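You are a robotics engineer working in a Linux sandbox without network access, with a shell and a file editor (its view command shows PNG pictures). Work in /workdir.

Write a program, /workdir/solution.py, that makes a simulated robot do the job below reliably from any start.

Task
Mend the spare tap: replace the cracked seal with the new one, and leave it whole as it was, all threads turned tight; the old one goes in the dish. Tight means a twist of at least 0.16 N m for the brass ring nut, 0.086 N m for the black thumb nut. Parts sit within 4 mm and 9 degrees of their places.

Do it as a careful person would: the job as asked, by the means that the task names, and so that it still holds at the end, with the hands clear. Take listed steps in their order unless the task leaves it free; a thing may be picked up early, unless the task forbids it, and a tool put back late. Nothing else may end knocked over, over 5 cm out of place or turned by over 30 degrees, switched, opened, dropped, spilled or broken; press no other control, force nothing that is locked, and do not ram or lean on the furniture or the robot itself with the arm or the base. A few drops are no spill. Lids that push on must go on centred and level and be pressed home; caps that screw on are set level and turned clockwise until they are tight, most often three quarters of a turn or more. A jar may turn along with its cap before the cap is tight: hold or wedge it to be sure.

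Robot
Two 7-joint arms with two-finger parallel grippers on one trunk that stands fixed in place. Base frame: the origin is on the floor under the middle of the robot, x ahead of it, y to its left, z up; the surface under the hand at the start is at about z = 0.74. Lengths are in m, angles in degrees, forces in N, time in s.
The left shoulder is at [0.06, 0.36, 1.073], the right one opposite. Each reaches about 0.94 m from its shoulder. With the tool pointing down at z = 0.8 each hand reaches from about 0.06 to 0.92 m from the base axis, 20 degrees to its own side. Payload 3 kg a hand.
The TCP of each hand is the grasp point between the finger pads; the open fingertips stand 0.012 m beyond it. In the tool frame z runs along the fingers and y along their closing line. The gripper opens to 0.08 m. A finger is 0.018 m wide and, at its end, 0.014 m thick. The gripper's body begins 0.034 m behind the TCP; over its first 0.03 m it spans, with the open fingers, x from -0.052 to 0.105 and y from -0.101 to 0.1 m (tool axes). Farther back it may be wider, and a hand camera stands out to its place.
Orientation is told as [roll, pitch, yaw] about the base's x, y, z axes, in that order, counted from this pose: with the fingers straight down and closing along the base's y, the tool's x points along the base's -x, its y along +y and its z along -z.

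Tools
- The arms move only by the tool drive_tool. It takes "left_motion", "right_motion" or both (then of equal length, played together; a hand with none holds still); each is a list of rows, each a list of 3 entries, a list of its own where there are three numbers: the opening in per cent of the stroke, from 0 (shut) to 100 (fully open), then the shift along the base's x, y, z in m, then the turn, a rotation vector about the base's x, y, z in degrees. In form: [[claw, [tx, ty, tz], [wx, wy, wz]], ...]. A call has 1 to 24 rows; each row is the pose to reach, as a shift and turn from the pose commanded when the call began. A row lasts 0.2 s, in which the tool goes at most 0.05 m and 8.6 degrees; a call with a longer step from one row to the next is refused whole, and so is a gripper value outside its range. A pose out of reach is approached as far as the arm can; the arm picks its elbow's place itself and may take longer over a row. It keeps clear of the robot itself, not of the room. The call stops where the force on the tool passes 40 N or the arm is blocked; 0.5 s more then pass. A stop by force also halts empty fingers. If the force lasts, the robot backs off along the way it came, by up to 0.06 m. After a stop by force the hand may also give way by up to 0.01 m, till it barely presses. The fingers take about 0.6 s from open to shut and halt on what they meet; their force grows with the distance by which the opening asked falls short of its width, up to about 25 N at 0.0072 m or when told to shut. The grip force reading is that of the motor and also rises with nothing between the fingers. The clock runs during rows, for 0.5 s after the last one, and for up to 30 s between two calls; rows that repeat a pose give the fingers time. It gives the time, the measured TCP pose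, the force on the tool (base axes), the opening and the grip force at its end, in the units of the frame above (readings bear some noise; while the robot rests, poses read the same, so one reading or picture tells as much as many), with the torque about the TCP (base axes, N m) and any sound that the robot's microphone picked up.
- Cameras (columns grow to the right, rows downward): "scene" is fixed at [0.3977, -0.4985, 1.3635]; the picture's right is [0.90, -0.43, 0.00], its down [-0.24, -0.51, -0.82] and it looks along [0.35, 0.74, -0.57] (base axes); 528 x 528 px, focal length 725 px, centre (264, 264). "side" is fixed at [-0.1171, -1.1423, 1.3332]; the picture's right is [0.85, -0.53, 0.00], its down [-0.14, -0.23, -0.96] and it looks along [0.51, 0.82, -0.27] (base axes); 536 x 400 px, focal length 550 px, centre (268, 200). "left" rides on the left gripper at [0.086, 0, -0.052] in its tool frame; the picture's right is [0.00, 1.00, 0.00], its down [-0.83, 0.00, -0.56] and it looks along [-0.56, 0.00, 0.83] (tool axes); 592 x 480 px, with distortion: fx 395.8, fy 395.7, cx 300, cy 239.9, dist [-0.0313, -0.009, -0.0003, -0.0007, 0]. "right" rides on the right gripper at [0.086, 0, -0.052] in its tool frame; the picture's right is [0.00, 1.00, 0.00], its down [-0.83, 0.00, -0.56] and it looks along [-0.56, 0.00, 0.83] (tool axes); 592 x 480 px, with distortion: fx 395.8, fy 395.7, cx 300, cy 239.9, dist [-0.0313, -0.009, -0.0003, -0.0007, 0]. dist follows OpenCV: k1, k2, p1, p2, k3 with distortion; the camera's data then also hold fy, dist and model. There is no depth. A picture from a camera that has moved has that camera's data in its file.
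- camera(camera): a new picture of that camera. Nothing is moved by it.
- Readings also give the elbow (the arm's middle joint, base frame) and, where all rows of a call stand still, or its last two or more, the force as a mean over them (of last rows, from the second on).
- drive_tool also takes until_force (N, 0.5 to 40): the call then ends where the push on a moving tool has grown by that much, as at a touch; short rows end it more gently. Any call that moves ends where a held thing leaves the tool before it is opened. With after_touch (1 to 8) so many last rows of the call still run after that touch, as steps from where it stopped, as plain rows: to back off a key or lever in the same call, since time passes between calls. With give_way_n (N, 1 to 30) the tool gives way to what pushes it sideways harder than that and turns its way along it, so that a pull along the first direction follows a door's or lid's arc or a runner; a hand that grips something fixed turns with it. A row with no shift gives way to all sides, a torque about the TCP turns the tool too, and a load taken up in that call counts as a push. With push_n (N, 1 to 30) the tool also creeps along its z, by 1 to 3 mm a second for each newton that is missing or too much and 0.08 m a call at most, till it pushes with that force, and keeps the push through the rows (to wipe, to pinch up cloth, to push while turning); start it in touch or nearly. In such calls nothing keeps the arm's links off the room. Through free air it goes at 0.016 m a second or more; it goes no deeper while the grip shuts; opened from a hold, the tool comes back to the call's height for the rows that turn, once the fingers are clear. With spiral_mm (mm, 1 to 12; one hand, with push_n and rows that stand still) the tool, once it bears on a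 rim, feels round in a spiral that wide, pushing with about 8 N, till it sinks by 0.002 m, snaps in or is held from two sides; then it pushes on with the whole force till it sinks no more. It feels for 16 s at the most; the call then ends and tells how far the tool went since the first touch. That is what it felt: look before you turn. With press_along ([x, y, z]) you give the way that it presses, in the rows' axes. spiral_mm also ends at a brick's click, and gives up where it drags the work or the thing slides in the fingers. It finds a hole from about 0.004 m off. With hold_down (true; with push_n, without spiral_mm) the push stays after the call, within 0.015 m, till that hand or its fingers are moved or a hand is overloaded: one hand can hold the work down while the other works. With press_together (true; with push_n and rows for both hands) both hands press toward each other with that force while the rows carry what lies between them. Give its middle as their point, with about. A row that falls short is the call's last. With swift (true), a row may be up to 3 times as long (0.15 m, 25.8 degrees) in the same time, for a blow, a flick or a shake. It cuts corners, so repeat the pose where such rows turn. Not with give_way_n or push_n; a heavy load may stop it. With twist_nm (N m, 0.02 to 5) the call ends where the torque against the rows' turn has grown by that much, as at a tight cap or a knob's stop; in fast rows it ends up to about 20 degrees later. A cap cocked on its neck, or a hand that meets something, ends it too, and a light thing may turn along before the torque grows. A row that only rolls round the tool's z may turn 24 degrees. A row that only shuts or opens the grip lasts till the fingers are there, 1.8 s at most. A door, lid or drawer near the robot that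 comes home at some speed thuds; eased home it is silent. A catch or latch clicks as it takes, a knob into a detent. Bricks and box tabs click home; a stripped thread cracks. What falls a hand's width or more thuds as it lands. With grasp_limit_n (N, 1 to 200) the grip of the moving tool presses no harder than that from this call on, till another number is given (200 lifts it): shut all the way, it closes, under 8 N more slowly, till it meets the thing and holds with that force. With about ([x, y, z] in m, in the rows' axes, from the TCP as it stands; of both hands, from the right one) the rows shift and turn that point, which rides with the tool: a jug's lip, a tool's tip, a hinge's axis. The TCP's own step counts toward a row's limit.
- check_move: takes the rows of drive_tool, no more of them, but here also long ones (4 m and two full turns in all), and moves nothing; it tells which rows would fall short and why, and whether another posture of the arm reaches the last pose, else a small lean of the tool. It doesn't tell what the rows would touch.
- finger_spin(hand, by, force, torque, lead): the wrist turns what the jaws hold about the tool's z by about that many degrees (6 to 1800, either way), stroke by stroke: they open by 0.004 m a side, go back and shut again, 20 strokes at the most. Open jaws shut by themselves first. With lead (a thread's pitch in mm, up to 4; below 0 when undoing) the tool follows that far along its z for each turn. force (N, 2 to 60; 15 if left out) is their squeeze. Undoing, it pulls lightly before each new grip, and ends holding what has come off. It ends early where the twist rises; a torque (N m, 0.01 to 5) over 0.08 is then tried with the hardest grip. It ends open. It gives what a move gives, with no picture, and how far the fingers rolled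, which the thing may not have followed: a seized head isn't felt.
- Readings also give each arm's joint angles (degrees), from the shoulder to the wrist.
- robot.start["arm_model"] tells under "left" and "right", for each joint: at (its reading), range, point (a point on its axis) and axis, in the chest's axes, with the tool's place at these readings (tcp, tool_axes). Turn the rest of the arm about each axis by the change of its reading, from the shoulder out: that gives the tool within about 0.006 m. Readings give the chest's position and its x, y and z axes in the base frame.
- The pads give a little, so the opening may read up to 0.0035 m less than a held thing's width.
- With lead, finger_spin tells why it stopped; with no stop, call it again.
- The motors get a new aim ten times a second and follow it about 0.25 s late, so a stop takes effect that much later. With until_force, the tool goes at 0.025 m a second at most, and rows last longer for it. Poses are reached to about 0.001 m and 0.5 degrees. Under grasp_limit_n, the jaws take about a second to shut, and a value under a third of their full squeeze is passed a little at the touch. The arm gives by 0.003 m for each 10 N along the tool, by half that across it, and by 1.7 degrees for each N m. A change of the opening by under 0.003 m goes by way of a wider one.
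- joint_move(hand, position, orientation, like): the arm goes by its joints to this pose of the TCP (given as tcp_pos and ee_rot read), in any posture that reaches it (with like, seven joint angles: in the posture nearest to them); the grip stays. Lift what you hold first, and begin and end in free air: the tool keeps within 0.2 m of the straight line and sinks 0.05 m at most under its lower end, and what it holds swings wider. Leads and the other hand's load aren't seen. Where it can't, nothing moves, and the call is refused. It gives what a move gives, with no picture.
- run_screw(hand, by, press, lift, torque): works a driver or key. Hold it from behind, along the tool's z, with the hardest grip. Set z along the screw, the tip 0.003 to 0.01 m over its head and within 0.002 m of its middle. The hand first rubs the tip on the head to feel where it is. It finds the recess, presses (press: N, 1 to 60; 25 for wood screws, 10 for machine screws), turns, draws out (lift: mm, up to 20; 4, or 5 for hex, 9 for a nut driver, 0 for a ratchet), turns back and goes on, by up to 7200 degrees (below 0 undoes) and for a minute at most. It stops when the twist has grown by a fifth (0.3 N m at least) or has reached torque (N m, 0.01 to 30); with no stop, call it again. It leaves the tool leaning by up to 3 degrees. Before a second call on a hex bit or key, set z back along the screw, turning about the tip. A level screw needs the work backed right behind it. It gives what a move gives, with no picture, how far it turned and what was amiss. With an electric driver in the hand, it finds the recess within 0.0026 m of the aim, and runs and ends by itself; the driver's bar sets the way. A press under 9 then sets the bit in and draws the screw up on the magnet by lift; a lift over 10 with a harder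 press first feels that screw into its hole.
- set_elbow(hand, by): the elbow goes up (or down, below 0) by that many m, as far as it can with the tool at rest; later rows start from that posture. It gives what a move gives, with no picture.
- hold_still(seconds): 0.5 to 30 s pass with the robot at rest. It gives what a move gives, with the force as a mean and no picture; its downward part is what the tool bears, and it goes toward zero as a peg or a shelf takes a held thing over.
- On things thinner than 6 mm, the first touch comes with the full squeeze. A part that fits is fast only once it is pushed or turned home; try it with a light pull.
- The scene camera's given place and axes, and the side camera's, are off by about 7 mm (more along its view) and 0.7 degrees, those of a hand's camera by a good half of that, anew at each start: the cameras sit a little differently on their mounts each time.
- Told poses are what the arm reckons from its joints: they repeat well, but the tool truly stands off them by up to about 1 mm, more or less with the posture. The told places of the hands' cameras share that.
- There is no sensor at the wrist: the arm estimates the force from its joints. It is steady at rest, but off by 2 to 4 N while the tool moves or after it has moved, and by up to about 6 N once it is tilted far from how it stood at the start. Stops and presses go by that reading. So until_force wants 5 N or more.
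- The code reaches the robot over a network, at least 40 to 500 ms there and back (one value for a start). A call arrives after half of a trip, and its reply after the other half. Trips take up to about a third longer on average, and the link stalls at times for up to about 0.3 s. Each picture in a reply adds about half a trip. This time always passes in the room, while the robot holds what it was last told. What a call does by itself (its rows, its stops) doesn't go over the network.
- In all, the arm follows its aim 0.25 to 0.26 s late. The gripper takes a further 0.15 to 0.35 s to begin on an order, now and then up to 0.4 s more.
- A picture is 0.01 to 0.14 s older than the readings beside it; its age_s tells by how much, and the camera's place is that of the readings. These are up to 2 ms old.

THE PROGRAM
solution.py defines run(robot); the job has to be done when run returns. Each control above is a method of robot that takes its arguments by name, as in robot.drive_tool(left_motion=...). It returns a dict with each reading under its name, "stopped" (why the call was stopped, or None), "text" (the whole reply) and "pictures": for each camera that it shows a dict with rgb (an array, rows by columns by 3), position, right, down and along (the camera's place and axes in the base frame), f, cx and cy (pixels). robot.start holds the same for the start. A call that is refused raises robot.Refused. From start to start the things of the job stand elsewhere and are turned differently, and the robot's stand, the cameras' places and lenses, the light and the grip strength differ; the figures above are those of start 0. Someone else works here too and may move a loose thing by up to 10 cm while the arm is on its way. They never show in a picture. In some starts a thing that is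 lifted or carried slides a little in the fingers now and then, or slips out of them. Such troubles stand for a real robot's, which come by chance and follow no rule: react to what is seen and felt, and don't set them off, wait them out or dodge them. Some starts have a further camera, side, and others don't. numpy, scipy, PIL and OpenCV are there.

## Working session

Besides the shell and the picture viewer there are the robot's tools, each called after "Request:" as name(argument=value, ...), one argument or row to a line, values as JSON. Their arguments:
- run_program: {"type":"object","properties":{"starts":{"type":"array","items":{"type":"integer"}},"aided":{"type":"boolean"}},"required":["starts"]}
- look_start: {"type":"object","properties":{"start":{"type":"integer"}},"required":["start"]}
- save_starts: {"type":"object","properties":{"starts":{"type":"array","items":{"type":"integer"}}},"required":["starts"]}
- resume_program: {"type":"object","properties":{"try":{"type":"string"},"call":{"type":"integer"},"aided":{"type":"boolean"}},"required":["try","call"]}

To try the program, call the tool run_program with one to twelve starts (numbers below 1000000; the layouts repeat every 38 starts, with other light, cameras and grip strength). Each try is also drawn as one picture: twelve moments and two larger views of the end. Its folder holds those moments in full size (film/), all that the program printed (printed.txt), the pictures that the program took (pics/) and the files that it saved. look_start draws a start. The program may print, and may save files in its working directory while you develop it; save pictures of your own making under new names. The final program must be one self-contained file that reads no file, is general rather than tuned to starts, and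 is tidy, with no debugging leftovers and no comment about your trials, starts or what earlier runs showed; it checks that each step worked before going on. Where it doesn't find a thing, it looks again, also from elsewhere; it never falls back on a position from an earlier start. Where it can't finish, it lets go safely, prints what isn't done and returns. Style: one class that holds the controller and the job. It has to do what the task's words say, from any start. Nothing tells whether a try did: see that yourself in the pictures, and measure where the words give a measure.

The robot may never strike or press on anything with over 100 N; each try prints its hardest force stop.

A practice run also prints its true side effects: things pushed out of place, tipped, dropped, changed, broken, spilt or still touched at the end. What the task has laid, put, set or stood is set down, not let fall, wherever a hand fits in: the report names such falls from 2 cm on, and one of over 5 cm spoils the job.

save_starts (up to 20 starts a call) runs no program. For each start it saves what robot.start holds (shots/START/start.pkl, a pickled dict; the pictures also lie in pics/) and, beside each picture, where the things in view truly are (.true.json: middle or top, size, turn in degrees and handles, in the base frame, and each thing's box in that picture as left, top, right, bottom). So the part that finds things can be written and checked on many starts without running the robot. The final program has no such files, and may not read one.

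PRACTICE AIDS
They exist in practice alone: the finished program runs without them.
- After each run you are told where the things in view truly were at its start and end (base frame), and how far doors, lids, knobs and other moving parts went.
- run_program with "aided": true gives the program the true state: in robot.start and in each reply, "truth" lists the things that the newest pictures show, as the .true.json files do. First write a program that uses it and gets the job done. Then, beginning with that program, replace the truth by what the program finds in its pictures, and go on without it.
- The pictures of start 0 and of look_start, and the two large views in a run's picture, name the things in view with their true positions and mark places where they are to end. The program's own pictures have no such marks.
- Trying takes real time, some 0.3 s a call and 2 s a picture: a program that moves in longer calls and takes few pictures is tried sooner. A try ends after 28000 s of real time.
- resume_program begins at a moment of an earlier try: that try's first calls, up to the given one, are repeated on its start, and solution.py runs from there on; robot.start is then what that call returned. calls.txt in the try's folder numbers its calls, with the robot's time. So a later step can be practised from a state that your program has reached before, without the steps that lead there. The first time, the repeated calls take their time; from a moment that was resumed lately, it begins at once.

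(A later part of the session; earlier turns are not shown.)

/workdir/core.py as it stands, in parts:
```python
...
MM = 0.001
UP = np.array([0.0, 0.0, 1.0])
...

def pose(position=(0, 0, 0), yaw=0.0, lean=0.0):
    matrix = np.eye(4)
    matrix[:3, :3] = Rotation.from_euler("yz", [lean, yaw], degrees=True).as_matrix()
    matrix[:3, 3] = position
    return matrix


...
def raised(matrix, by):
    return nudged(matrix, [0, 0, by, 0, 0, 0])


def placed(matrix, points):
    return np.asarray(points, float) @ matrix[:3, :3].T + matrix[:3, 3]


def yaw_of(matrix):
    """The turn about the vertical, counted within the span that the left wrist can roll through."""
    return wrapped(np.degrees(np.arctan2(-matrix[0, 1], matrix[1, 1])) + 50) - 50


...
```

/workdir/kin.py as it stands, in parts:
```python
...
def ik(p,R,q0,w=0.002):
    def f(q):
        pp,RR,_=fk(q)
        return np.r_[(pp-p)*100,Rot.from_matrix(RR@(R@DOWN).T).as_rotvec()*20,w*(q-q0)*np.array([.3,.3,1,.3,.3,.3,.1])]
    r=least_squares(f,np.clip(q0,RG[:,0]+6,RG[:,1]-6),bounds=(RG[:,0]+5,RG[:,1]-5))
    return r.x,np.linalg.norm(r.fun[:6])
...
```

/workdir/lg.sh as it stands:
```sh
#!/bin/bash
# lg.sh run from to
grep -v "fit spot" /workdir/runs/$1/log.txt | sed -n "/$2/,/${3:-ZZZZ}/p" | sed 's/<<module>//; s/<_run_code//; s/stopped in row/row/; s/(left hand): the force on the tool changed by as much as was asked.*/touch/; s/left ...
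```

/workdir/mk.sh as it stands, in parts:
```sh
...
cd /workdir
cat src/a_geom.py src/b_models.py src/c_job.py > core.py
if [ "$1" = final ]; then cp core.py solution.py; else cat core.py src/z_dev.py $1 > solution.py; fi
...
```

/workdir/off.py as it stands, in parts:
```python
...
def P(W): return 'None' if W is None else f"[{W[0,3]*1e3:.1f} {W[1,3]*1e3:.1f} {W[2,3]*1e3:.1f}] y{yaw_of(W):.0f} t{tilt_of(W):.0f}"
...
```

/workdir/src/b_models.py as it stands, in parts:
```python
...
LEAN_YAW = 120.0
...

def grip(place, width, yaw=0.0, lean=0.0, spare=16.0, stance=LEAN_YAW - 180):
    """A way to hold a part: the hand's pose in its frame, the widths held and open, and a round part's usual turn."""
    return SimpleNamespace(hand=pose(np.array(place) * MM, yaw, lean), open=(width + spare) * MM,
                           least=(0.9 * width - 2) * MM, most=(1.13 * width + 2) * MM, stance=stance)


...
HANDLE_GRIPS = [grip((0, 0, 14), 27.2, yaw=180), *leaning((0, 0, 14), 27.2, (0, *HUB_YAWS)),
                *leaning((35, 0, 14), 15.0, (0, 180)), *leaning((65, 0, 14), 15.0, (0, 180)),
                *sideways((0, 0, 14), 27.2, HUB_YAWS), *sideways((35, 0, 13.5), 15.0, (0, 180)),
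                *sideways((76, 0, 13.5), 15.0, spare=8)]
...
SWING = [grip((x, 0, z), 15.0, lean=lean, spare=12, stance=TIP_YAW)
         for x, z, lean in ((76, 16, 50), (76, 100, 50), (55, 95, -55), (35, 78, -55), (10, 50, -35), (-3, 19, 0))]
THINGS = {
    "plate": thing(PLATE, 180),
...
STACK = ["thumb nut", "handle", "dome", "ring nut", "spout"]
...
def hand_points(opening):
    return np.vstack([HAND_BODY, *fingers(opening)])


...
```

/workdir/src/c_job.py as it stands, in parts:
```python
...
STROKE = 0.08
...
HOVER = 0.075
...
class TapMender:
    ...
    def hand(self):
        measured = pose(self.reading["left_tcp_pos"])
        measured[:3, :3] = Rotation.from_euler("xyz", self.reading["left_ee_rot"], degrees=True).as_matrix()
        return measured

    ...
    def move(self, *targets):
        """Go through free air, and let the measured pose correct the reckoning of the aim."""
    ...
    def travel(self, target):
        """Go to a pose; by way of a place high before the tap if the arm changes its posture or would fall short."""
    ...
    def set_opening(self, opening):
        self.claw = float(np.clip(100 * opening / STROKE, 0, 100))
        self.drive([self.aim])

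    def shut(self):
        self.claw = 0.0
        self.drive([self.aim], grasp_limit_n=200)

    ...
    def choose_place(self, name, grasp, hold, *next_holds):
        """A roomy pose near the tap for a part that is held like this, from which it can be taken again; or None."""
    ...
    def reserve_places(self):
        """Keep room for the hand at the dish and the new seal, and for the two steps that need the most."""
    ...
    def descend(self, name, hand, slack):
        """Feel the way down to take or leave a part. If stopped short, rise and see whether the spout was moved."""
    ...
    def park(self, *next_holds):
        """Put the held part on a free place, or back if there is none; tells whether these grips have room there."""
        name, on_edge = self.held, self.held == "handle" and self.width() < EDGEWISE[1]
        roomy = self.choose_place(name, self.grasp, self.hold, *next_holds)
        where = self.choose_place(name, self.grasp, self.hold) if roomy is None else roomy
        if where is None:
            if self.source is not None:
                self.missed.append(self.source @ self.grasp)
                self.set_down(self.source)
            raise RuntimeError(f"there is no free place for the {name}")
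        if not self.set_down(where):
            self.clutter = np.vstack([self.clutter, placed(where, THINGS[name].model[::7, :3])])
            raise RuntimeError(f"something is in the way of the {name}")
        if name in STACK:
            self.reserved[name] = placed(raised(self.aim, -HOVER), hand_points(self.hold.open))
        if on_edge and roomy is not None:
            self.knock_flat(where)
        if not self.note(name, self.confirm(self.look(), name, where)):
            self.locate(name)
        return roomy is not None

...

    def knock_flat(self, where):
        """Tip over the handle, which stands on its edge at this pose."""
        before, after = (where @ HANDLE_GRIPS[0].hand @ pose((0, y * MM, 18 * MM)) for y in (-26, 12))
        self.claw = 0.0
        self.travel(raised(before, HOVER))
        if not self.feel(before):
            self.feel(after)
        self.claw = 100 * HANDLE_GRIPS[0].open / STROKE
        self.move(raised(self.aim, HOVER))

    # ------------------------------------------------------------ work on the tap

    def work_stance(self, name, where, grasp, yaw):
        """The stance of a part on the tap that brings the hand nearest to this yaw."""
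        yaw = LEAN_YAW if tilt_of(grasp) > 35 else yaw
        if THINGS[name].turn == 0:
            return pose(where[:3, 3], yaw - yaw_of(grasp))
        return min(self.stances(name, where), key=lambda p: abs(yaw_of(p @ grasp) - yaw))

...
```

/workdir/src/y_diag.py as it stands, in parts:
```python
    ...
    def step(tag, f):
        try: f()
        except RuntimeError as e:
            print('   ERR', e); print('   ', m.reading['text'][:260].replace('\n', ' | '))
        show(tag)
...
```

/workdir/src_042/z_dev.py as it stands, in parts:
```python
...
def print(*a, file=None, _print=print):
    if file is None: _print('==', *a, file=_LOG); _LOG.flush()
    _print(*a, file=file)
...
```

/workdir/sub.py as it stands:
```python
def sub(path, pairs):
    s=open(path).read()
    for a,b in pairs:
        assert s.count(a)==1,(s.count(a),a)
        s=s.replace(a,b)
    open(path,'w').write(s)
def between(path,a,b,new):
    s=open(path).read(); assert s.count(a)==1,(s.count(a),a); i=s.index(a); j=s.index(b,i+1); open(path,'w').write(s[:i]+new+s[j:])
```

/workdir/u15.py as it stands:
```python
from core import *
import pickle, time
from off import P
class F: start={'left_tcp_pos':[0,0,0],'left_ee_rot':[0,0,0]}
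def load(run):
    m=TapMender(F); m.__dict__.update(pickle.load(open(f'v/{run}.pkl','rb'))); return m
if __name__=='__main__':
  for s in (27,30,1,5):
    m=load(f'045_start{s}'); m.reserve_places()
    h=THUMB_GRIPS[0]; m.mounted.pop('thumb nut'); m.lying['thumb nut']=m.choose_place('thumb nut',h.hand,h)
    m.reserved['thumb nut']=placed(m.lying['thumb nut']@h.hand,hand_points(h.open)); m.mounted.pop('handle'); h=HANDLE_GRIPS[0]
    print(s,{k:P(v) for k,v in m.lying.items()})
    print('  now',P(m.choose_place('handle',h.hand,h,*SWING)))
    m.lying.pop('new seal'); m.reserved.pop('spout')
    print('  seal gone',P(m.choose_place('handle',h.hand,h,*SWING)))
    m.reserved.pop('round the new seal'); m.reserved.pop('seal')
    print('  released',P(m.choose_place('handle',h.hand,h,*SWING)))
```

```bash
cd /workdir && cat > p5.py <<'EOF'
from sub import sub, between
A, B, C = 'src/a_geom.py', 'src/b_models.py', 'src/c_job.py'
sub(A, [('''def pose(position=(0, 0, 0), yaw=0.0, lean=0.0):''', '''def pose(position=(0, 0, 0), yaw=0.0, lean=0.0, roll=0.0):'''),
 ('''Rotation.from_euler("yz", [lean, yaw], degrees=True)''', '''Rotation.from_euler("xyz", [roll, lean, yaw], degrees=True)''')])
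sub(B, [('''stance=LEAN_YAW - 180):''', '''stance=LEAN_YAW - 180, roll=0.0):'''),
 ('''pose(np.array(place) * MM, yaw, lean),''', '''pose(np.array(place) * MM, yaw, lean, roll),'''),
 ('''THINGS = {''', '''# The hand takes a handle that stands on its edge by the top of the hub, and rolls it over the hub's lower rim.
ROLL_OVER = [grip((0, 0, 30), 12.0, yaw=180, spare=20), grip((0, 16.3, 31.5), 12.0, yaw=180, spare=20, roll=31)]
THINGS = {''')])
sub(C, [('''        roomy = self.choose_place(name, self.grasp, self.hold, *next_holds)
''', '''        roomy = self.choose_place(name, self.grasp, self.hold, *(ROLL_OVER if on_edge else next_holds))
'''), ('self.knock_flat(where)', 'self.lay_flat(where)')])
between(C, '    def knock_flat', '    # ------------------------------------------------------------ work on the tap', '''    def lay_flat(self, where):
        """Tip over the handle, which stands on its edge at this pose."""
        upright, rolled = (where @ step.hand for step in ROLL_OVER)
        self.claw = 100 * ROLL_OVER[0].open / STROKE
        self.travel(raised(upright, HOVER))
        if self.descend("handle", upright, 2 * MM):
            self.shut()
            self.move(rolled)
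            self.set_opening(ROLL_OVER[1].open)
            self.move(rolled @ pose(0.025 * UP), raised(upright, HOVER))

''')
EOF
python3 p5.py && ./mk.sh && awk 'length>120{print FILENAME": "FNR}' core.py; W=150 ./lg.sh 046_start322 "== gather" "no room" | tail -32 | grep -v "fit spot"; cat > u16.py <<'EOF'
from u15 import *
import kin
np.set_printoptions(precision=0,suppress=True,linewidth=170)
for run in ['042_start322']+[f'045_start{s}' for s in (27,30,1,12,20)]:
    m=load(run); m.reserve_places()
    for n in STACK:
        h=THINGS[n].grips[0]; m.mounted.pop(n); m.reserved.pop(n,None)
        if n=='handle': continue
        m.lying[n]=m.choose_place(n,h.hand,h); m.reserved[n]=placed(m.lying[n]@h.hand,hand_points(h.open))
    h=HANDLE_GRIPS[0]; a=m.choose_place('handle',h.hand,h,*ROLL_OVER)
    for n in ['new seal']+STACK[2:]: m.lying.pop(n); m.reserved.pop(n); m.mounted[n]=m.home[n]
    w=m.choose_place('handle',h.hand,h,*ROLL_OVER); s=m.choose_place('handle',h.hand,h,*SWING); E=[]
    for x in (a,w):
        if x is None: continue
        H=x@ROLL_OVER[1].hand; q,e=kin.ik(H[:3,3],H[:3,:3],np.array([0,20,0,100,0,60,yaw_of(H)])); E.append((q,round(e,2)))
    print(run,'crowded',P(a),'later',P(w),'swing',P(s),E,flush=True)
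print((placed(ROLL_OVER[1].hand,hand_points(ROLL_OVER[1].open))[:,2].min()*1e3).round(1), ROLL_OVER[1].hand.round(3)*1000)
EOF
python3 u16.py
```

```text
 fit match HANDLE_ON_EDGE [773.4 233.5 734.9] y-2.6 t7.2 q0.38 d[0.3 0.1 -0.2]
 fit match HANDLE [830.6 305.4 740.1] y-191.5 t0 q0.23 d[0.1 -3.3 0.1]
 fit match HANDLE_ON_EDGE [830.7 308.2 740.2] y-189.1 t0 q0.24 d[0.3 -0.5 0.2]
 fit match HANDLE [830.7 306.7 741.5] y-190.7 t0.9 q0.22 d[0.2 -2 1]
 fit match HANDLE_ON_EDGE [830.9 309.2 741.4] y-189.2 t5.8 q0.25 d[0.4 0.6 0.9]
 fit match HANDLE [832.2 307.4 743] y-188.7 t3.9 q0.23 d[1.7 -1.3 2.5]
 fit match HANDLE_ON_EDGE [832 308.9 740.6] y-188.3 t7.2 q0.26 d[1.5 0.3 0.1]
 fit match HANDLE [832.1 308.3 740.9] y-189.2 t7.6 q0.19 d[0.1 -0.6 0.3]
 fit match HANDLE_ON_EDGE [832.1 309 740.5] y-188.2 t7.5 q0.26 d[0.1 0.1 -0]
#166 879s move n14 p[738.1 354.5 910.3] r[-0.2 -0.2 -0.7] F[-1 -1 -1] Tz-0.11 w50.3 
#167 LOOK look<inspect<locate
 fit match HANDLE [756.8 335.2 744.1] y85.4 t0 q0.17 d[2.7 0.4 0.1]
 fit match HANDLE_ON_EDGE [750.7 336.9 743.9] y75.6 t0 q0.22 d[-3.3 2.1 -0.1]
 fit match HANDLE [755.1 335.2 744.1] y82.4 t3.3 q0.16 d[1 0.4 0.1]
 fit match HANDLE_ON_EDGE [752.4 336.3 743.1] y76 t2.8 q0.23 d[-1.6 1.5 -1]
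 fit match HANDLE [755.6 334.5 744.7] y83.2 t5.2 q0.17 d[1.6 -0.3 0.7]
 fit match HANDLE_ON_EDGE [753 336.2 743.4] y76 t4.5 q0.24 d[-1.1 1.4 -0.6]
 fit match HANDLE [751.4 336.4 742.8] y77.9 t5.4 q0.17 d[-1.5 0.2 -0.6]
 fit match HANDLE_ON_EDGE [753 336.2 743.4] y75.9 t4.6 q0.24 d[0 0.1 0]
 fit resembles LEVER [745 275 740.1] y-89.3 t0 q0.16 d[-0 0.1 -0]
 fit resembles LEVER [845.5 392 739.6] y-193 t0 q0.09 d[-0.2 -0.5 -0.2]
 fit resembles LEVER [857.4 324 741.2] y81.6 t0 q0.26 d[0.6 -0.1 0.6]
 fit match HANDLE [863.8 323.4 740.4] y88.1 t0 q0.28 d[6.9 -0.8 0.4]
 fit match HANDLE_ON_EDGE [857.9 324.6 740] y82.5 t0 q0.34 d[1 0.4 0]
 fit match HANDLE [856.3 324.4 740.2] y79.6 t3.8 q0.20 d[-0.5 0.2 -0.4]
 fit match HANDLE_ON_EDGE [856.8 324.5 740.1] y81.8 t2.6 q0.37 d[-0.1 0.3 -0.5]
 fit match HANDLE [857.8 323.8 742.8] y82.3 t14.1 q0.21 d[0.9 -0.3 2.2]
 fit match HANDLE_ON_EDGE [856.3 324.6 739] y80.8 t8.2 q0.42 d[-0.6 0.4 -1.6]
 fit match HANDLE [856.7 324.4 739.6] y79.7 t6.8 q0.18 d[0.4 -0.2 0.5]
 fit match HANDLE_ON_EDGE [856.3 324.5 739] y80.8 t9.4 q0.43 d[0 -0.1 -0.1]
 fit resembles LEVER [858.4 324.4 740.6] y81.8 t0 q0.26 d[0.5 -0.2 0.5]
== there is no room to take hold of the handle
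042_start322 crowded [595.4 94.6 740.0] y100 t0 later [705.4 234.6 740.0] y-200 t0 swing [655.4 224.6 740.0] y-120 t0 [(array([ 24.,  35.,   1., 120., -92.,  18.,  33.]), np.float64(0.0)), (array([ 19.,  46.,  -2.,  98., -45.,  45.,  33.]), np.float64(0.0))]
045_start27 crowded [735.2 356.3 740.0] y100 t0 later [655.2 236.3 740.0] y-160 t0 swing [685.2 396.3 740.0] y-140 t0 [(array([ 12.,  45.,  -8., 117.,  20., -12., -92.]), np.float64(0.0)), (array([ 20.,  48.,  -1.,  91., -26.,  64.,  55.]), np.float64(0.0))]
045_start30 crowded [625.6 376.0 740.0] y120 t0 later [665.6 166.0 740.0] y-200 t0 swing [645.6 416.0 740.0] y-140 t0 [(array([  -6.,   32.,    1.,  124., -109.,   14.,   41.]), np.float64(0.0)), (array([ 26.,  44.,  -1., 101., -43.,  47.,  38.]), np.float64(0.0))]
045_start1 crowded [616.2 415.7 740.0] y100 t0 later [666.2 115.7 740.0] y-200 t0 swing [646.2 385.7 740.0] y-140 t0 [(array([ -2.,  36.,  -1., 140.,   7., -27., -90.]), np.float64(0.0)), (array([ 30.,  47.,  -1.,  94., -40.,  52.,  38.]), np.float64(0.0))]
045_start12 crowded [613.9 264.3 740.0] y100 t0 later [663.9 214.3 740.0] y-200 t0 swing [643.9 494.3 740.0] y-140 t0 [(array([ 25.,  37.,  -3., 136.,  36., -24., -95.]), np.float64(0.0)), (array([ 22.,  41.,  -1., 106., -47.,  44.,  38.]), np.float64(0.0))]
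045_start20 crowded [603.7 483.8 740.0] y80 t0 later [683.7 203.8 740.0] y-200 t0 swing [643.7 273.8 740.0] y-120 t0 [(array([-30.,  37.,   4., 135., -42., -24., -84.]), np.float64(0.0)), (array([ 22.,  44.,  -1., 101., -45.,  46.,  36.]), np.float64(0.0))]
5.8 [[-1000.    -0.     0.     0.]
 [    0.  -857.   515.    16.]
 [    0.   515.   857.    32.]
 [    0.     0.     0.  1000.]]
```

```bash
cd /workdir; W=130 ./lg.sh 046_start322 "^#14[0-9] " "^#166" | awk '/ fit /{ if (match($0,/q0\.[0-9]+/) && substr($0,RSTART+1,4)+0>=0.3) print; next} {print}' | head -90
```

```text
#140 809s move n2 p[693.5 277.9 829.2] r[-0.2 0.1 21.9] F[-0 0 0] Tz0.00 w43.2 
#141 813s feel n19 p[693.7 278.2 754] r[-0.1 0.1 21.4] F[-1 -2 0] Tz0.02 w43.2 
#142 815s shut n1 grasp=200 p[693.6 278.3 754] r[0.2 -0.2 21.5] F[-1 -1 -1] Tz-0.03 w11.9 
 T handle [654 262 752] y-158 t90 f0.734
#143 816s move n3 p[693.1 278.4 828.5] r[0.2 -0.2 21.5] F[-1 0 -0] Tz-0.08 w11.9 
 T handle [653 262 826] y-157 t90 f0.809
#144 819s move n6 p[695.7 244.3 829.3] r[0 -0.1 0.3] F[-1 -0 0] Tz-0.03 w11.9 
 T handle [653 244 827] y179 t90 f0.809
#145 LOOK look<set_down<park
 fit match HANDLE_ON_EDGE [694.9 243.9 815.1] y-180 t0.2 q0.30 d[-0.4 -0.4 -0.3]
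 fit match HANDLE_ON_EDGE [695.8 244.8 814] y-179.4 t6.6 q0.40 d[0.5 0.5 -1.3]
 fit match HANDLE_ON_EDGE [695.7 244.9 814.1] y-179.6 t8 q0.39 d[-0.2 0 0.1]
#146 820s move n2 p[693.9 245 830.6] r[-2.1 -7.8 -0.1] F[-1 -1 -1] Tz-0.04 w11.9 
 T handle [652 244 823] y169 t92 f0.799
#147 825s feel n19 p[693.7 244.9 756.3] r[-2.1 -7.4 -0.1] F[-1 -1 2] Tz-0.03 w11.9 
 T handle [652 244 753] y160 t92 f0.734
#148 826s set_opening n1 p[693.3 244.5 755.3] r[-1.7 -7.7 -0.1] F[-1 -1 1] Tz-0.04 w42.8 
 T handle [651 245 752] y174 t91 f0.734
#149 827s move n3 p[693.5 244.2 830.4] r[-1.8 -7.8 -0.1] F[-0 -1 -0] Tz-0.06 w42.8 
#150 829s move n5 p[695.2 218.7 846.9] r[-0.1 -0.1 -0.2] F[-1 -1 0] Tz-0.02 w0 
#151 833s feel n19 p[695.3 218.4 771.6] r[-0.1 -0.1 -0.2] F[0 -1 0] Tz0.01 w0 
#152 836s feel n10 p[695.5 256.8 771.4] r[-0.1 -0.1 -0.2] F[-0 -2 -1] Tz-0.04 w0 
 T handle [649 261 752] y-159 t90 f0.734
#153 837s move n3 p[695.7 256.8 847.4] r[0.1 0.1 -0.2] F[-0 -1 0] Tz-0.14 w43.2 
 T handle [649 262 752] y-165 t91 f0.734
#154 LOOK look<park<fetch
 fit resembles LEVER [752 328.1 740.3] y77.7 t0 q0.42 d[0.1 -0 -0]
 fit resembles LEVER [845.3 224.2 755.5] y87.4 t0 q0.48 d[0 -0 0.1]
 fit match HANDLE [845 224 755.4] y87.1 t0 q0.33 d[-0.2 -0.3 -0.1]
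 fit match HANDLE [845.6 224.1 755.1] y86.6 t1.3 q0.34 d[0.3 -0.1 -0.4]
 fit match HANDLE [846 224 754.9] y85.9 t1.8 q0.34 d[0.7 -0.2 -0.5]
 fit match HANDLE_ON_EDGE [841.1 223.5 747.7] y86.3 t8.3 q0.50 d[-4.2 -0.7 -7.7]
 fit match HANDLE_ON_EDGE [841 223.5 747.6] y86.3 t8.9 q0.52 d[-0.1 -0 -0.1]
 fit match HANDLE [750.8 328.1 744.3] y77.9 t0 q0.30 d[-1.1 -0 0.3]
 fit match HANDLE [753 328.1 739.2] y76.7 t5.6 q0.38 d[1.1 -0 -1.2]
 fit match HANDLE [753.4 326.9 738.6] y73.4 t6.6 q0.40 d[1.5 -1.2 -1.7]
 fit match HANDLE [753.5 326.9 738.5] y73.3 t6.6 q0.40 d[0.1 0 -0.1]
 fit resembles LEVER [750.8 328.1 744.2] y77.8 t0 q0.42 d[0 0 0.2]
#155 846s move n13 p[751 327.9 833.2] r[0 0.1 -72.2] F[-0 -1 0] Tz-0.11 w50.3 
#156 LOOK look<pick<take
 fit match HANDLE_ON_EDGE [744.8 325.7 740] y76.2 t0 q0.37 d[-5.9 -2.3 -0]
 fit match HANDLE_ON_EDGE [746.1 328.1 742.5] y76.6 t3.3 q0.35 d[-4.7 0 -1.5]
 fit match HANDLE_ON_EDGE [745.7 325.5 742.9] y76.6 t4.2 q0.35 d[-5.1 -2.5 -1.2]
 fit match HANDLE_ON_EDGE [745.6 325.4 742.7] y76.5 t4 q0.36 d[-0.1 -0.2 -0.1]
#157 848s move n2 p[744.9 325.9 828.7] r[0.1 0.1 -74] F[-0 -0 -0] Tz0.02 w39.4 
#158 853s feel n19 p[745.7 325.6 756.6] r[0.1 0.1 -74] F[-1 0 0] Tz0.01 w39.4 STOP row 19 touch
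#159 854s move n3 p[745.1 325.7 831.7] r[0.1 0 -73.9] F[-1 -2 -0] Tz-0.06 w39.4 
#160 858s move n14 p[648.6 462.6 909.6] r[0 0 10.1] F[-1 -2 -2] Tz0.01 w39.4 
#161 LOOK look<inspect<locate
 fit match SPOUT [716.7 484.7 738.4] y-159.3 t0 q0.53 d[0.9 0.6 -1.6]
 fit match SPOUT [718 485.1 737.1] y-159.4 t0.4 q0.56 d[2.1 1.1 -2.9]
 fit match SPOUT [718.4 485.2 736.7] y-159.4 t0.4 q0.56 d[2.5 1.2 -3.3]
 fit match SPOUT [718.5 485.2 736.6] y-159.4 t0.4 q0.56 d[0.1 0 -0.1]
 fit resembles TUBE [717.2 484.8 740.2] y-159.4 t0 q0.57 d[0.5 0.2 0.2]
#162 862s move n13 p[753.4 359.6 829] r[0.1 0.1 76.1] F[-2 -1 -1] Tz0.00 w50.3 
#163 LOOK look<pick<take
 fit match HANDLE_ON_EDGE [747.4 325 740.1] y77.3 t0 q0.31 d[2.5 -0.8 0.1]
 fit match HANDLE_ON_EDGE [746.3 326.2 740.1] y77.9 t1 q0.32 d[1.5 0.5 0.1]
 fit match HANDLE_ON_EDGE [745.8 328.2 739.3] y77.5 t4.5 q0.32 d[0.9 2.5 -0.7]
 fit match HANDLE_ON_EDGE [746.2 328.3 739.5] y76.3 t4.6 q0.32 d[0.5 0.1 0.2]
 fit resembles LEVER [754.6 335 740.1] y77.9 t0 q0.31 d[0.6 -0.1 -0]
 fit match HANDLE_ON_EDGE [754 334.8 743.9] y77.1 t0 q0.36 d[-0 -0.3 -0.1]
 fit match HANDLE_ON_EDGE [755.1 333.7 739.4] y77.4 t2.5 q0.42 d[1 -1.4 -0.7]
 fit match HANDLE_ON_EDGE [749.7 334.8 737.7] y75.6 t2.2 q0.32 d[-4.3 -0.3 -2.4]
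 fit match HANDLE_ON_EDGE [750.3 334.6 737.9] y77.4 t2.1 q0.40 d[0.6 -0.2 0.2]
#164 872s move n24 p[754.3 335.2 832.9] r[0.1 -0.1 -72.7] F[-0 -0 -0] Tz-0.09 w50.3 
#165 LOOK look<pick<take
 fit resembles LEVER [754.7 229.3 741] y-0.7 t0 q0.37 d[-0 -0.1 0.1]
 fit resembles LEVER [771.4 229.3 740.9] y-0.7 t0 q0.39 d[-0 -0.1 0.1]
 fit match HANDLE [754.9 229.9 741.6] y1.3 t7.5 q0.36 d[0.2 0.5 0.8]
 fit match HANDLE_ON_EDGE [756.1 232.2 736.3] y-3.5 t1.7 q0.37 d[1.4 2.8 -4.6]
 fit match HANDLE [755.1 229.3 741.3] y1.9 t8.3 q0.37 d[0.3 -0.1 0.4]
 fit match HANDLE_ON_EDGE [756.5 233.4 735] y-3.8 t6.9 q0.47 d[1.8 4 -5.9]
 fit match HANDLE_ON_EDGE [756.6 233.6 734.8] y-4 t7.6 q0.47 d[0.1 0.1 -0.2]
 fit match HANDLE [770.9 229.8 741.4] y0.5 t7 q0.32 d[-0.5 0.4 0.6]
 fit match HANDLE [770.9 229.3 741.2] y1 t7.9 q0.33 d[-0.4 -0 0.4]
 fit match HANDLE_ON_EDGE [773.2 233.4 735.1] y-2.4 t6.6 q0.37 d[1.8 4 -5.8]
 fit match HANDLE_ON_EDGE [773.4 233.5 734.9] y-2.6 t7.2 q0.38 d[0.3 0.1 -0.2]
#166 879s move n14 p[738.1 354.5 910.3] r[-0.2 -0.2 -0.7] F[-1 -1 -1] Tz-0.11 w50.3 
```

```bash
cd /workdir && wc -l src/*.py && cat mk.sh && cat src/b_models.py
```

```text
   347 src/a_geom.py
   158 src/b_models.py
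  1118 src/c_job.py
    23 src/y_diag.py
    12 src/y_exp.py
    53 src/y_grips.py
    31 src/y_stress.py
     5 src/y_survey.py
    80 src/y_swing.py
    82 src/y_swing_full.py
    37 src/y_thumb.py
    63 src/z_dev.py
  2009 total
#!/bin/bash
cd /workdir
cat src/a_geom.py src/b_models.py src/c_job.py > core.py
if [ "$1" = final ]; then cp core.py solution.py; else cat core.py src/z_dev.py $1 > solution.py; fi
python3 -m pyflakes core.py 2>/dev/null; python3 -c "import core"


# ---------------------------------------------------------------- the tap, its parts and the hand

PLATE = np.vstack([loft(rectangle(99.4, 129.4, 0.5, spacing=4), rectangle(99.4, 129.4, 15.3, spacing=4))]
                  + [loft(circle(3.9, 17, x, y, 16)) for x in (-38, 38) for y in (-53, 53)])
POST = np.vstack([lathe((18, 96.3), (16, 98.3)), lathe((13.2, 98.5), (13.2, 105.7), (11.2, 107.7)),
                  lathe((8.7, 107.7), (8.7, 112))])
DISH_RIM = rectangle(99.4, 84.4, 20, corner=12, spacing=4)
DISH = loft(DISH_RIM * [0.945, 0.935, 0.075], DISH_RIM, DISH_RIM * [0.945, 0.935, 1.1])
SEAL = lathe((25, 0), (25, 9), (20.8, 9), (19.6, 7.7), (19.6, 1.2))
TUBE = pipe(8.1, (26, 23), (45, 23), (90, 57), (125, 57), (140, 45), (140, 1))
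SPOUT = np.vstack([lathe((25, 0), (25, 45.5), (24.5, 46), (20.8, 46), (19.6, 44.8), (19.6, 1.2)), TUBE])
HEXAGON = 26 * heading(np.arange(6) * 60.0)[:, :2]
RING = np.vstack([loft(polygon(HEXAGON, 0), polygon(HEXAGON, 12)), lathe((18, 12), (18, 0))])
DOME = np.vstack([lathe((23.7, 0), (23.7, 7.7)), lathe((13.5, 12.5), (13.5, 1)),
                  loft(circle(23.7, 7.7), circle(22, 10.3), circle(19, 12.3), rims=False)])
LEVER = np.vstack([loft(rectangle(68, 15.7, 2.3, x=47.7), rectangle(68, 15.7, 7, x=47.7)),
                   loft(rectangle(65.5, 11.6, 9, x=46.7))])
HANDLE = np.vstack([lathe((14.3, 0), (14.3, 11), (13.6, 12)), loft(rectangle(9.7, 9.7, 12, spacing=1.5)), LEVER])
HANDLE_ON_EDGE = tumbled(HANDLE, (90, 4.5), (0, 5.5, 14.3))
LEVER_ROOT = np.array([[(14.3, y, z) for y in np.linspace(-2.5, 2.5, 11)] for z in np.linspace(7, 10.5, 8)]) * MM
THUMB = lathe((10.5, 0.3), (10.5, 12.5), (9, 14))
UPTURNED_THUMB = np.vstack([lathe((10.5, 1.5), (10.5, 13.8)), loft(circle(3.2, 13.8, count=16))])

# A seal sits too deep on the post for an upright hand, so the hand leans beside the post.
LEAN_YAW = 120.0
# At this yaw the wrist can swing the hand from leaning back to leaning far forward.
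TIP_YAW = -130.0


def grip(place, width, yaw=0.0, lean=0.0, spare=16.0, stance=LEAN_YAW - 180, roll=0.0):
    """A way to hold a part: the hand's pose in its frame, the widths held and open, and a round part's usual turn."""
    return SimpleNamespace(hand=pose(np.array(place) * MM, yaw, lean, roll), open=(width + spare) * MM,
                           least=(0.9 * width - 2) * MM, most=(1.13 * width + 2) * MM, stance=stance)


def leaning(place, width, yaws=(0,), spare=12.0, leans=(0, 15, -15, 30, -22)):
    """Upright and leaning grips with the fingertips at a place of a part, to get it out of a tight spot."""
    return [grip(place + 9 * np.sin(np.radians(lean)) * heading(yaw) + 2.5 * bool(lean) * UP, width, yaw, lean, spare)
            for lean in leans for yaw in yaws]


def sideways(place, width, yaws=(0,), spare=12.0):
    """Grips from the left and from the right, for a part that lies close to something tall."""
    return [grip(place + 5 * heading(yaw) + 2.5 * UP, width, yaw, 50, spare, stance)
            for stance in (LEAN_YAW, TIP_YAW) for yaw in yaws]


def thing(model, turn, arm=None, score=0.33, upset=None, **details):
    """A thing that looks the same after a turn by so many degrees (0: after any turn).

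    Its arm, if it has one, shows which way it points; a fit must reach its score to count.
    upset is how it may look after a fall.
    Parts of the tap have, in mm above the table: seat, the height of their underside when home;
    mouth, the heights between which they find their way onto the post; rest, how far they slide down.
    grips[0] is the grip for work on the tap, the others serve to shift a part on the table.
    """
    shapes = [model] if upset is None else [model, upset]
    return SimpleNamespace(model=model, shapes=shapes, turn=turn, arm=arm, score=score, **details)


RIM_GRIP = grip((0, 21.5, 14), 7.0, spare=9)
SEAL_GRIPS = [grip((5, 0, 16), 48.7, lean=50, stance=LEAN_YAW), *leaning((0, 0, 14), 48.7, spare=16),
              *leaning((0, 21.5, 14), 7.0, (0, 180), 9), *leaning((0, 21.5, 16.5), 7.0, (0, 180), 5, leans=[0]),
              *sideways((0, 0, 14), 48.7)]
SPOUT_GRIPS = [grip((55, 0, 32), 16.8, spare=22), *leaning((55, 0, 32), 16.8, (0, 180)),
               *leaning((41, 0, 24), 16.8, (0, 180)), *leaning((21.5, 0, 46), 7.0, (90, -90))]
RING_GRIPS = [grip((0, 0, 14), 44.5, spare=22), *leaning((0, 0, 14), 44.5), *leaning((0, 20.2, 14), 4.5, (0, 180), 11),
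              *sideways((0, 0, 14), 44.5)]
DOME_GRIPS = [grip((0, 0, 13), 46.2), *leaning((0, 0, 13.5), 46.2),
              *leaning((0, 16.8, 14), 13.0, (0, 180), 6, leans=[0]), *sideways((0, 0, 13.5), 46.2)]
HUB_YAWS = (180, 30, -30, 150, -150)
HANDLE_GRIPS = [grip((0, 0, 14), 27.2, yaw=180), *leaning((0, 0, 14), 27.2, (0, *HUB_YAWS)),
                *leaning((35, 0, 14), 15.0, (0, 180)), *leaning((65, 0, 14), 15.0, (0, 180)),
                *sideways((0, 0, 14), 27.2, HUB_YAWS), *sideways((35, 0, 13.5), 15.0, (0, 180)),
                *sideways((76, 0, 13.5), 15.0, spare=8)]
THUMB_GRIPS = [grip((0, 0, 14.5), 20.0), *leaning((0, 0, 14.5), 20.0), *sideways((0, 0, 14.5), 20.0, spare=10)]
TIP_GRIPS = [grip((0, 0, 17), 20.0, lean=lean, spare=8, stance=TIP_YAW) for lean in (-22, 50)]
# The hand's way from taking the lying handle by its tip to laying it down on its other side.
SWING = [grip((x, 0, z), 15.0, lean=lean, spare=12, stance=TIP_YAW)
         for x, z, lean in ((76, 16, 50), (76, 100, 50), (55, 95, -55), (35, 78, -55), (10, 50, -35), (-3, 19, 0))]
# The hand takes a handle that stands on its edge by the top of the hub, and rolls it over the hub's lower rim.
ROLL_OVER = [grip((0, 0, 30), 12.0, yaw=180, spare=20), grip((0, 16.3, 31.5), 12.0, yaw=180, spare=20, roll=31)]
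THINGS = {
    "plate": thing(PLATE, 180),
    "dish": thing(DISH, 180),
    "old seal": thing(SEAL, 0, seat=31, mouth=(88, 82.5), rest=31, grips=SEAL_GRIPS),
    "new seal": thing(SEAL, 0, seat=31, mouth=(88, 82.5), rest=31, grips=SEAL_GRIPS),
    "spout": thing(SPOUT, 360, TUBE, seat=40, mouth=(88, 82), rest=40, grips=SPOUT_GRIPS),
    "ring nut": thing(RING, 60, seat=86, mouth=(100, 94.5), rest=95, grips=RING_GRIPS, pitch=1.5, twist=0.3),
    "dome": thing(DOME, 0, score=0.37, seat=98, mouth=(108, 102), rest=98, grips=DOME_GRIPS),
    "handle": thing(HANDLE, 360, LEVER, score=0.3, seat=112, mouth=(124.5, 118), rest=112.5, grips=HANDLE_GRIPS,
                    upset=HANDLE_ON_EDGE),
    "thumb nut": thing(THUMB, 0, score=0.42, seat=124, mouth=(135, 129.5), rest=130, grips=THUMB_GRIPS,
                       pitch=1.0, twist=0.16, upset=UPTURNED_THUMB),
}
# The coloured things: the way in which their colour differs from the table's, and points that show it.
HUES = {"plate": ((1, 0), circle(42, 16)), "dish": ((0.8, 0.6), DISH_RIM * [0.9, 0.9, 0.5]),
        "new seal": ((-1, 0), np.vstack([circle(22.8, 9), circle(22.8, 5)]))}
STACK = ["thumb nut", "handle", "dome", "ring nut", "spout"]
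NUTS = ("thumb nut", "ring nut")
PLATE_TOP = 15.5 * MM
DISH_FLOOR = 4 * MM
STUD_TOP = 133.5 * MM
THUMB_TOP = 138 * MM
FINGERTIP = 12 * MM
# The least and the most that the fingers measure across a handle that stands on its edge.
EDGEWISE = (4 * MM, 13.5 * MM)


def block(xs, ys, zs):
    """Points on the faces of a box, given by its bounds in mm."""
    axes = [np.linspace(low, high, int((high - low) / 9) + 2) for low, high in (xs, ys, zs)]
    points = np.stack(np.meshgrid(*axes), -1).reshape(-1, 3)
    return points[((points == points.min(0)) | (points == points.max(0))).any(1)] * MM


HAND_BODY = np.vstack([block((-20, 20), (-101, 101), (34, 70)), block((-32, 32), (-101, 101), (70, 110)),
                       block((20, 52), (-45, 45), (44, 110)), block((-106, -20), (-24, 24), (48, 90)),
                       block((-45, 45), (-45, 45), (110, 250))])
CAMERA_EDGE = np.array([-106, 0, 34]) * MM
HAND_ROOM = np.vstack([circle(radius, 5 if radius < 45 else 55, count=90) for radius in range(30, 101, 10)]) * MM
FINGER = np.vstack([block((-9, 9), (0, 14), (-12, 6)), block((-10, 10), (4, 26), (6, 20)),
                    block((-12, 12), (10, 38), (20, 34))])


def fingers(opening):
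    return [(FINGER + [0, opening / 2, 0]) * [1, side, 1] for side in (1, -1)]


def hand_points(opening):
    return np.vstack([HAND_BODY, *fingers(opening)])


# ---------------------------------------------------------------- room on the bench

CELL = 3 * MM
MAP_CORNER = np.array([0.0, -0.6])
MAP_SIZE = 500


def cells(points):
    indices = np.clip(((points[..., :2] - MAP_CORNER) / CELL).astype(int), 0, MAP_SIZE - 1)
    return indices[..., 0], indices[..., 1]


def relief(points):
    """Height maps of the points, grown by one to seven cells."""
    heights = np.full((MAP_SIZE, MAP_SIZE), -9, np.float32)
    np.maximum.at(heights, cells(points), points[:, 2])
    discs = [cv2.getStructuringElement(cv2.MORPH_ELLIPSE, (2 * k + 1,) * 2) for k in range(1, 8)]
    return np.dstack([cv2.dilate(heights, disc) + (k + 1) * CELL for k, disc in enumerate(discs)])


def room(maps, points):
    """How far a body of points keeps clear of a relief; takes many bodies at once."""
    return (points[..., 2:].astype(np.float32) > maps[cells(points)]).all(-2).sum(-1) * CELL
```

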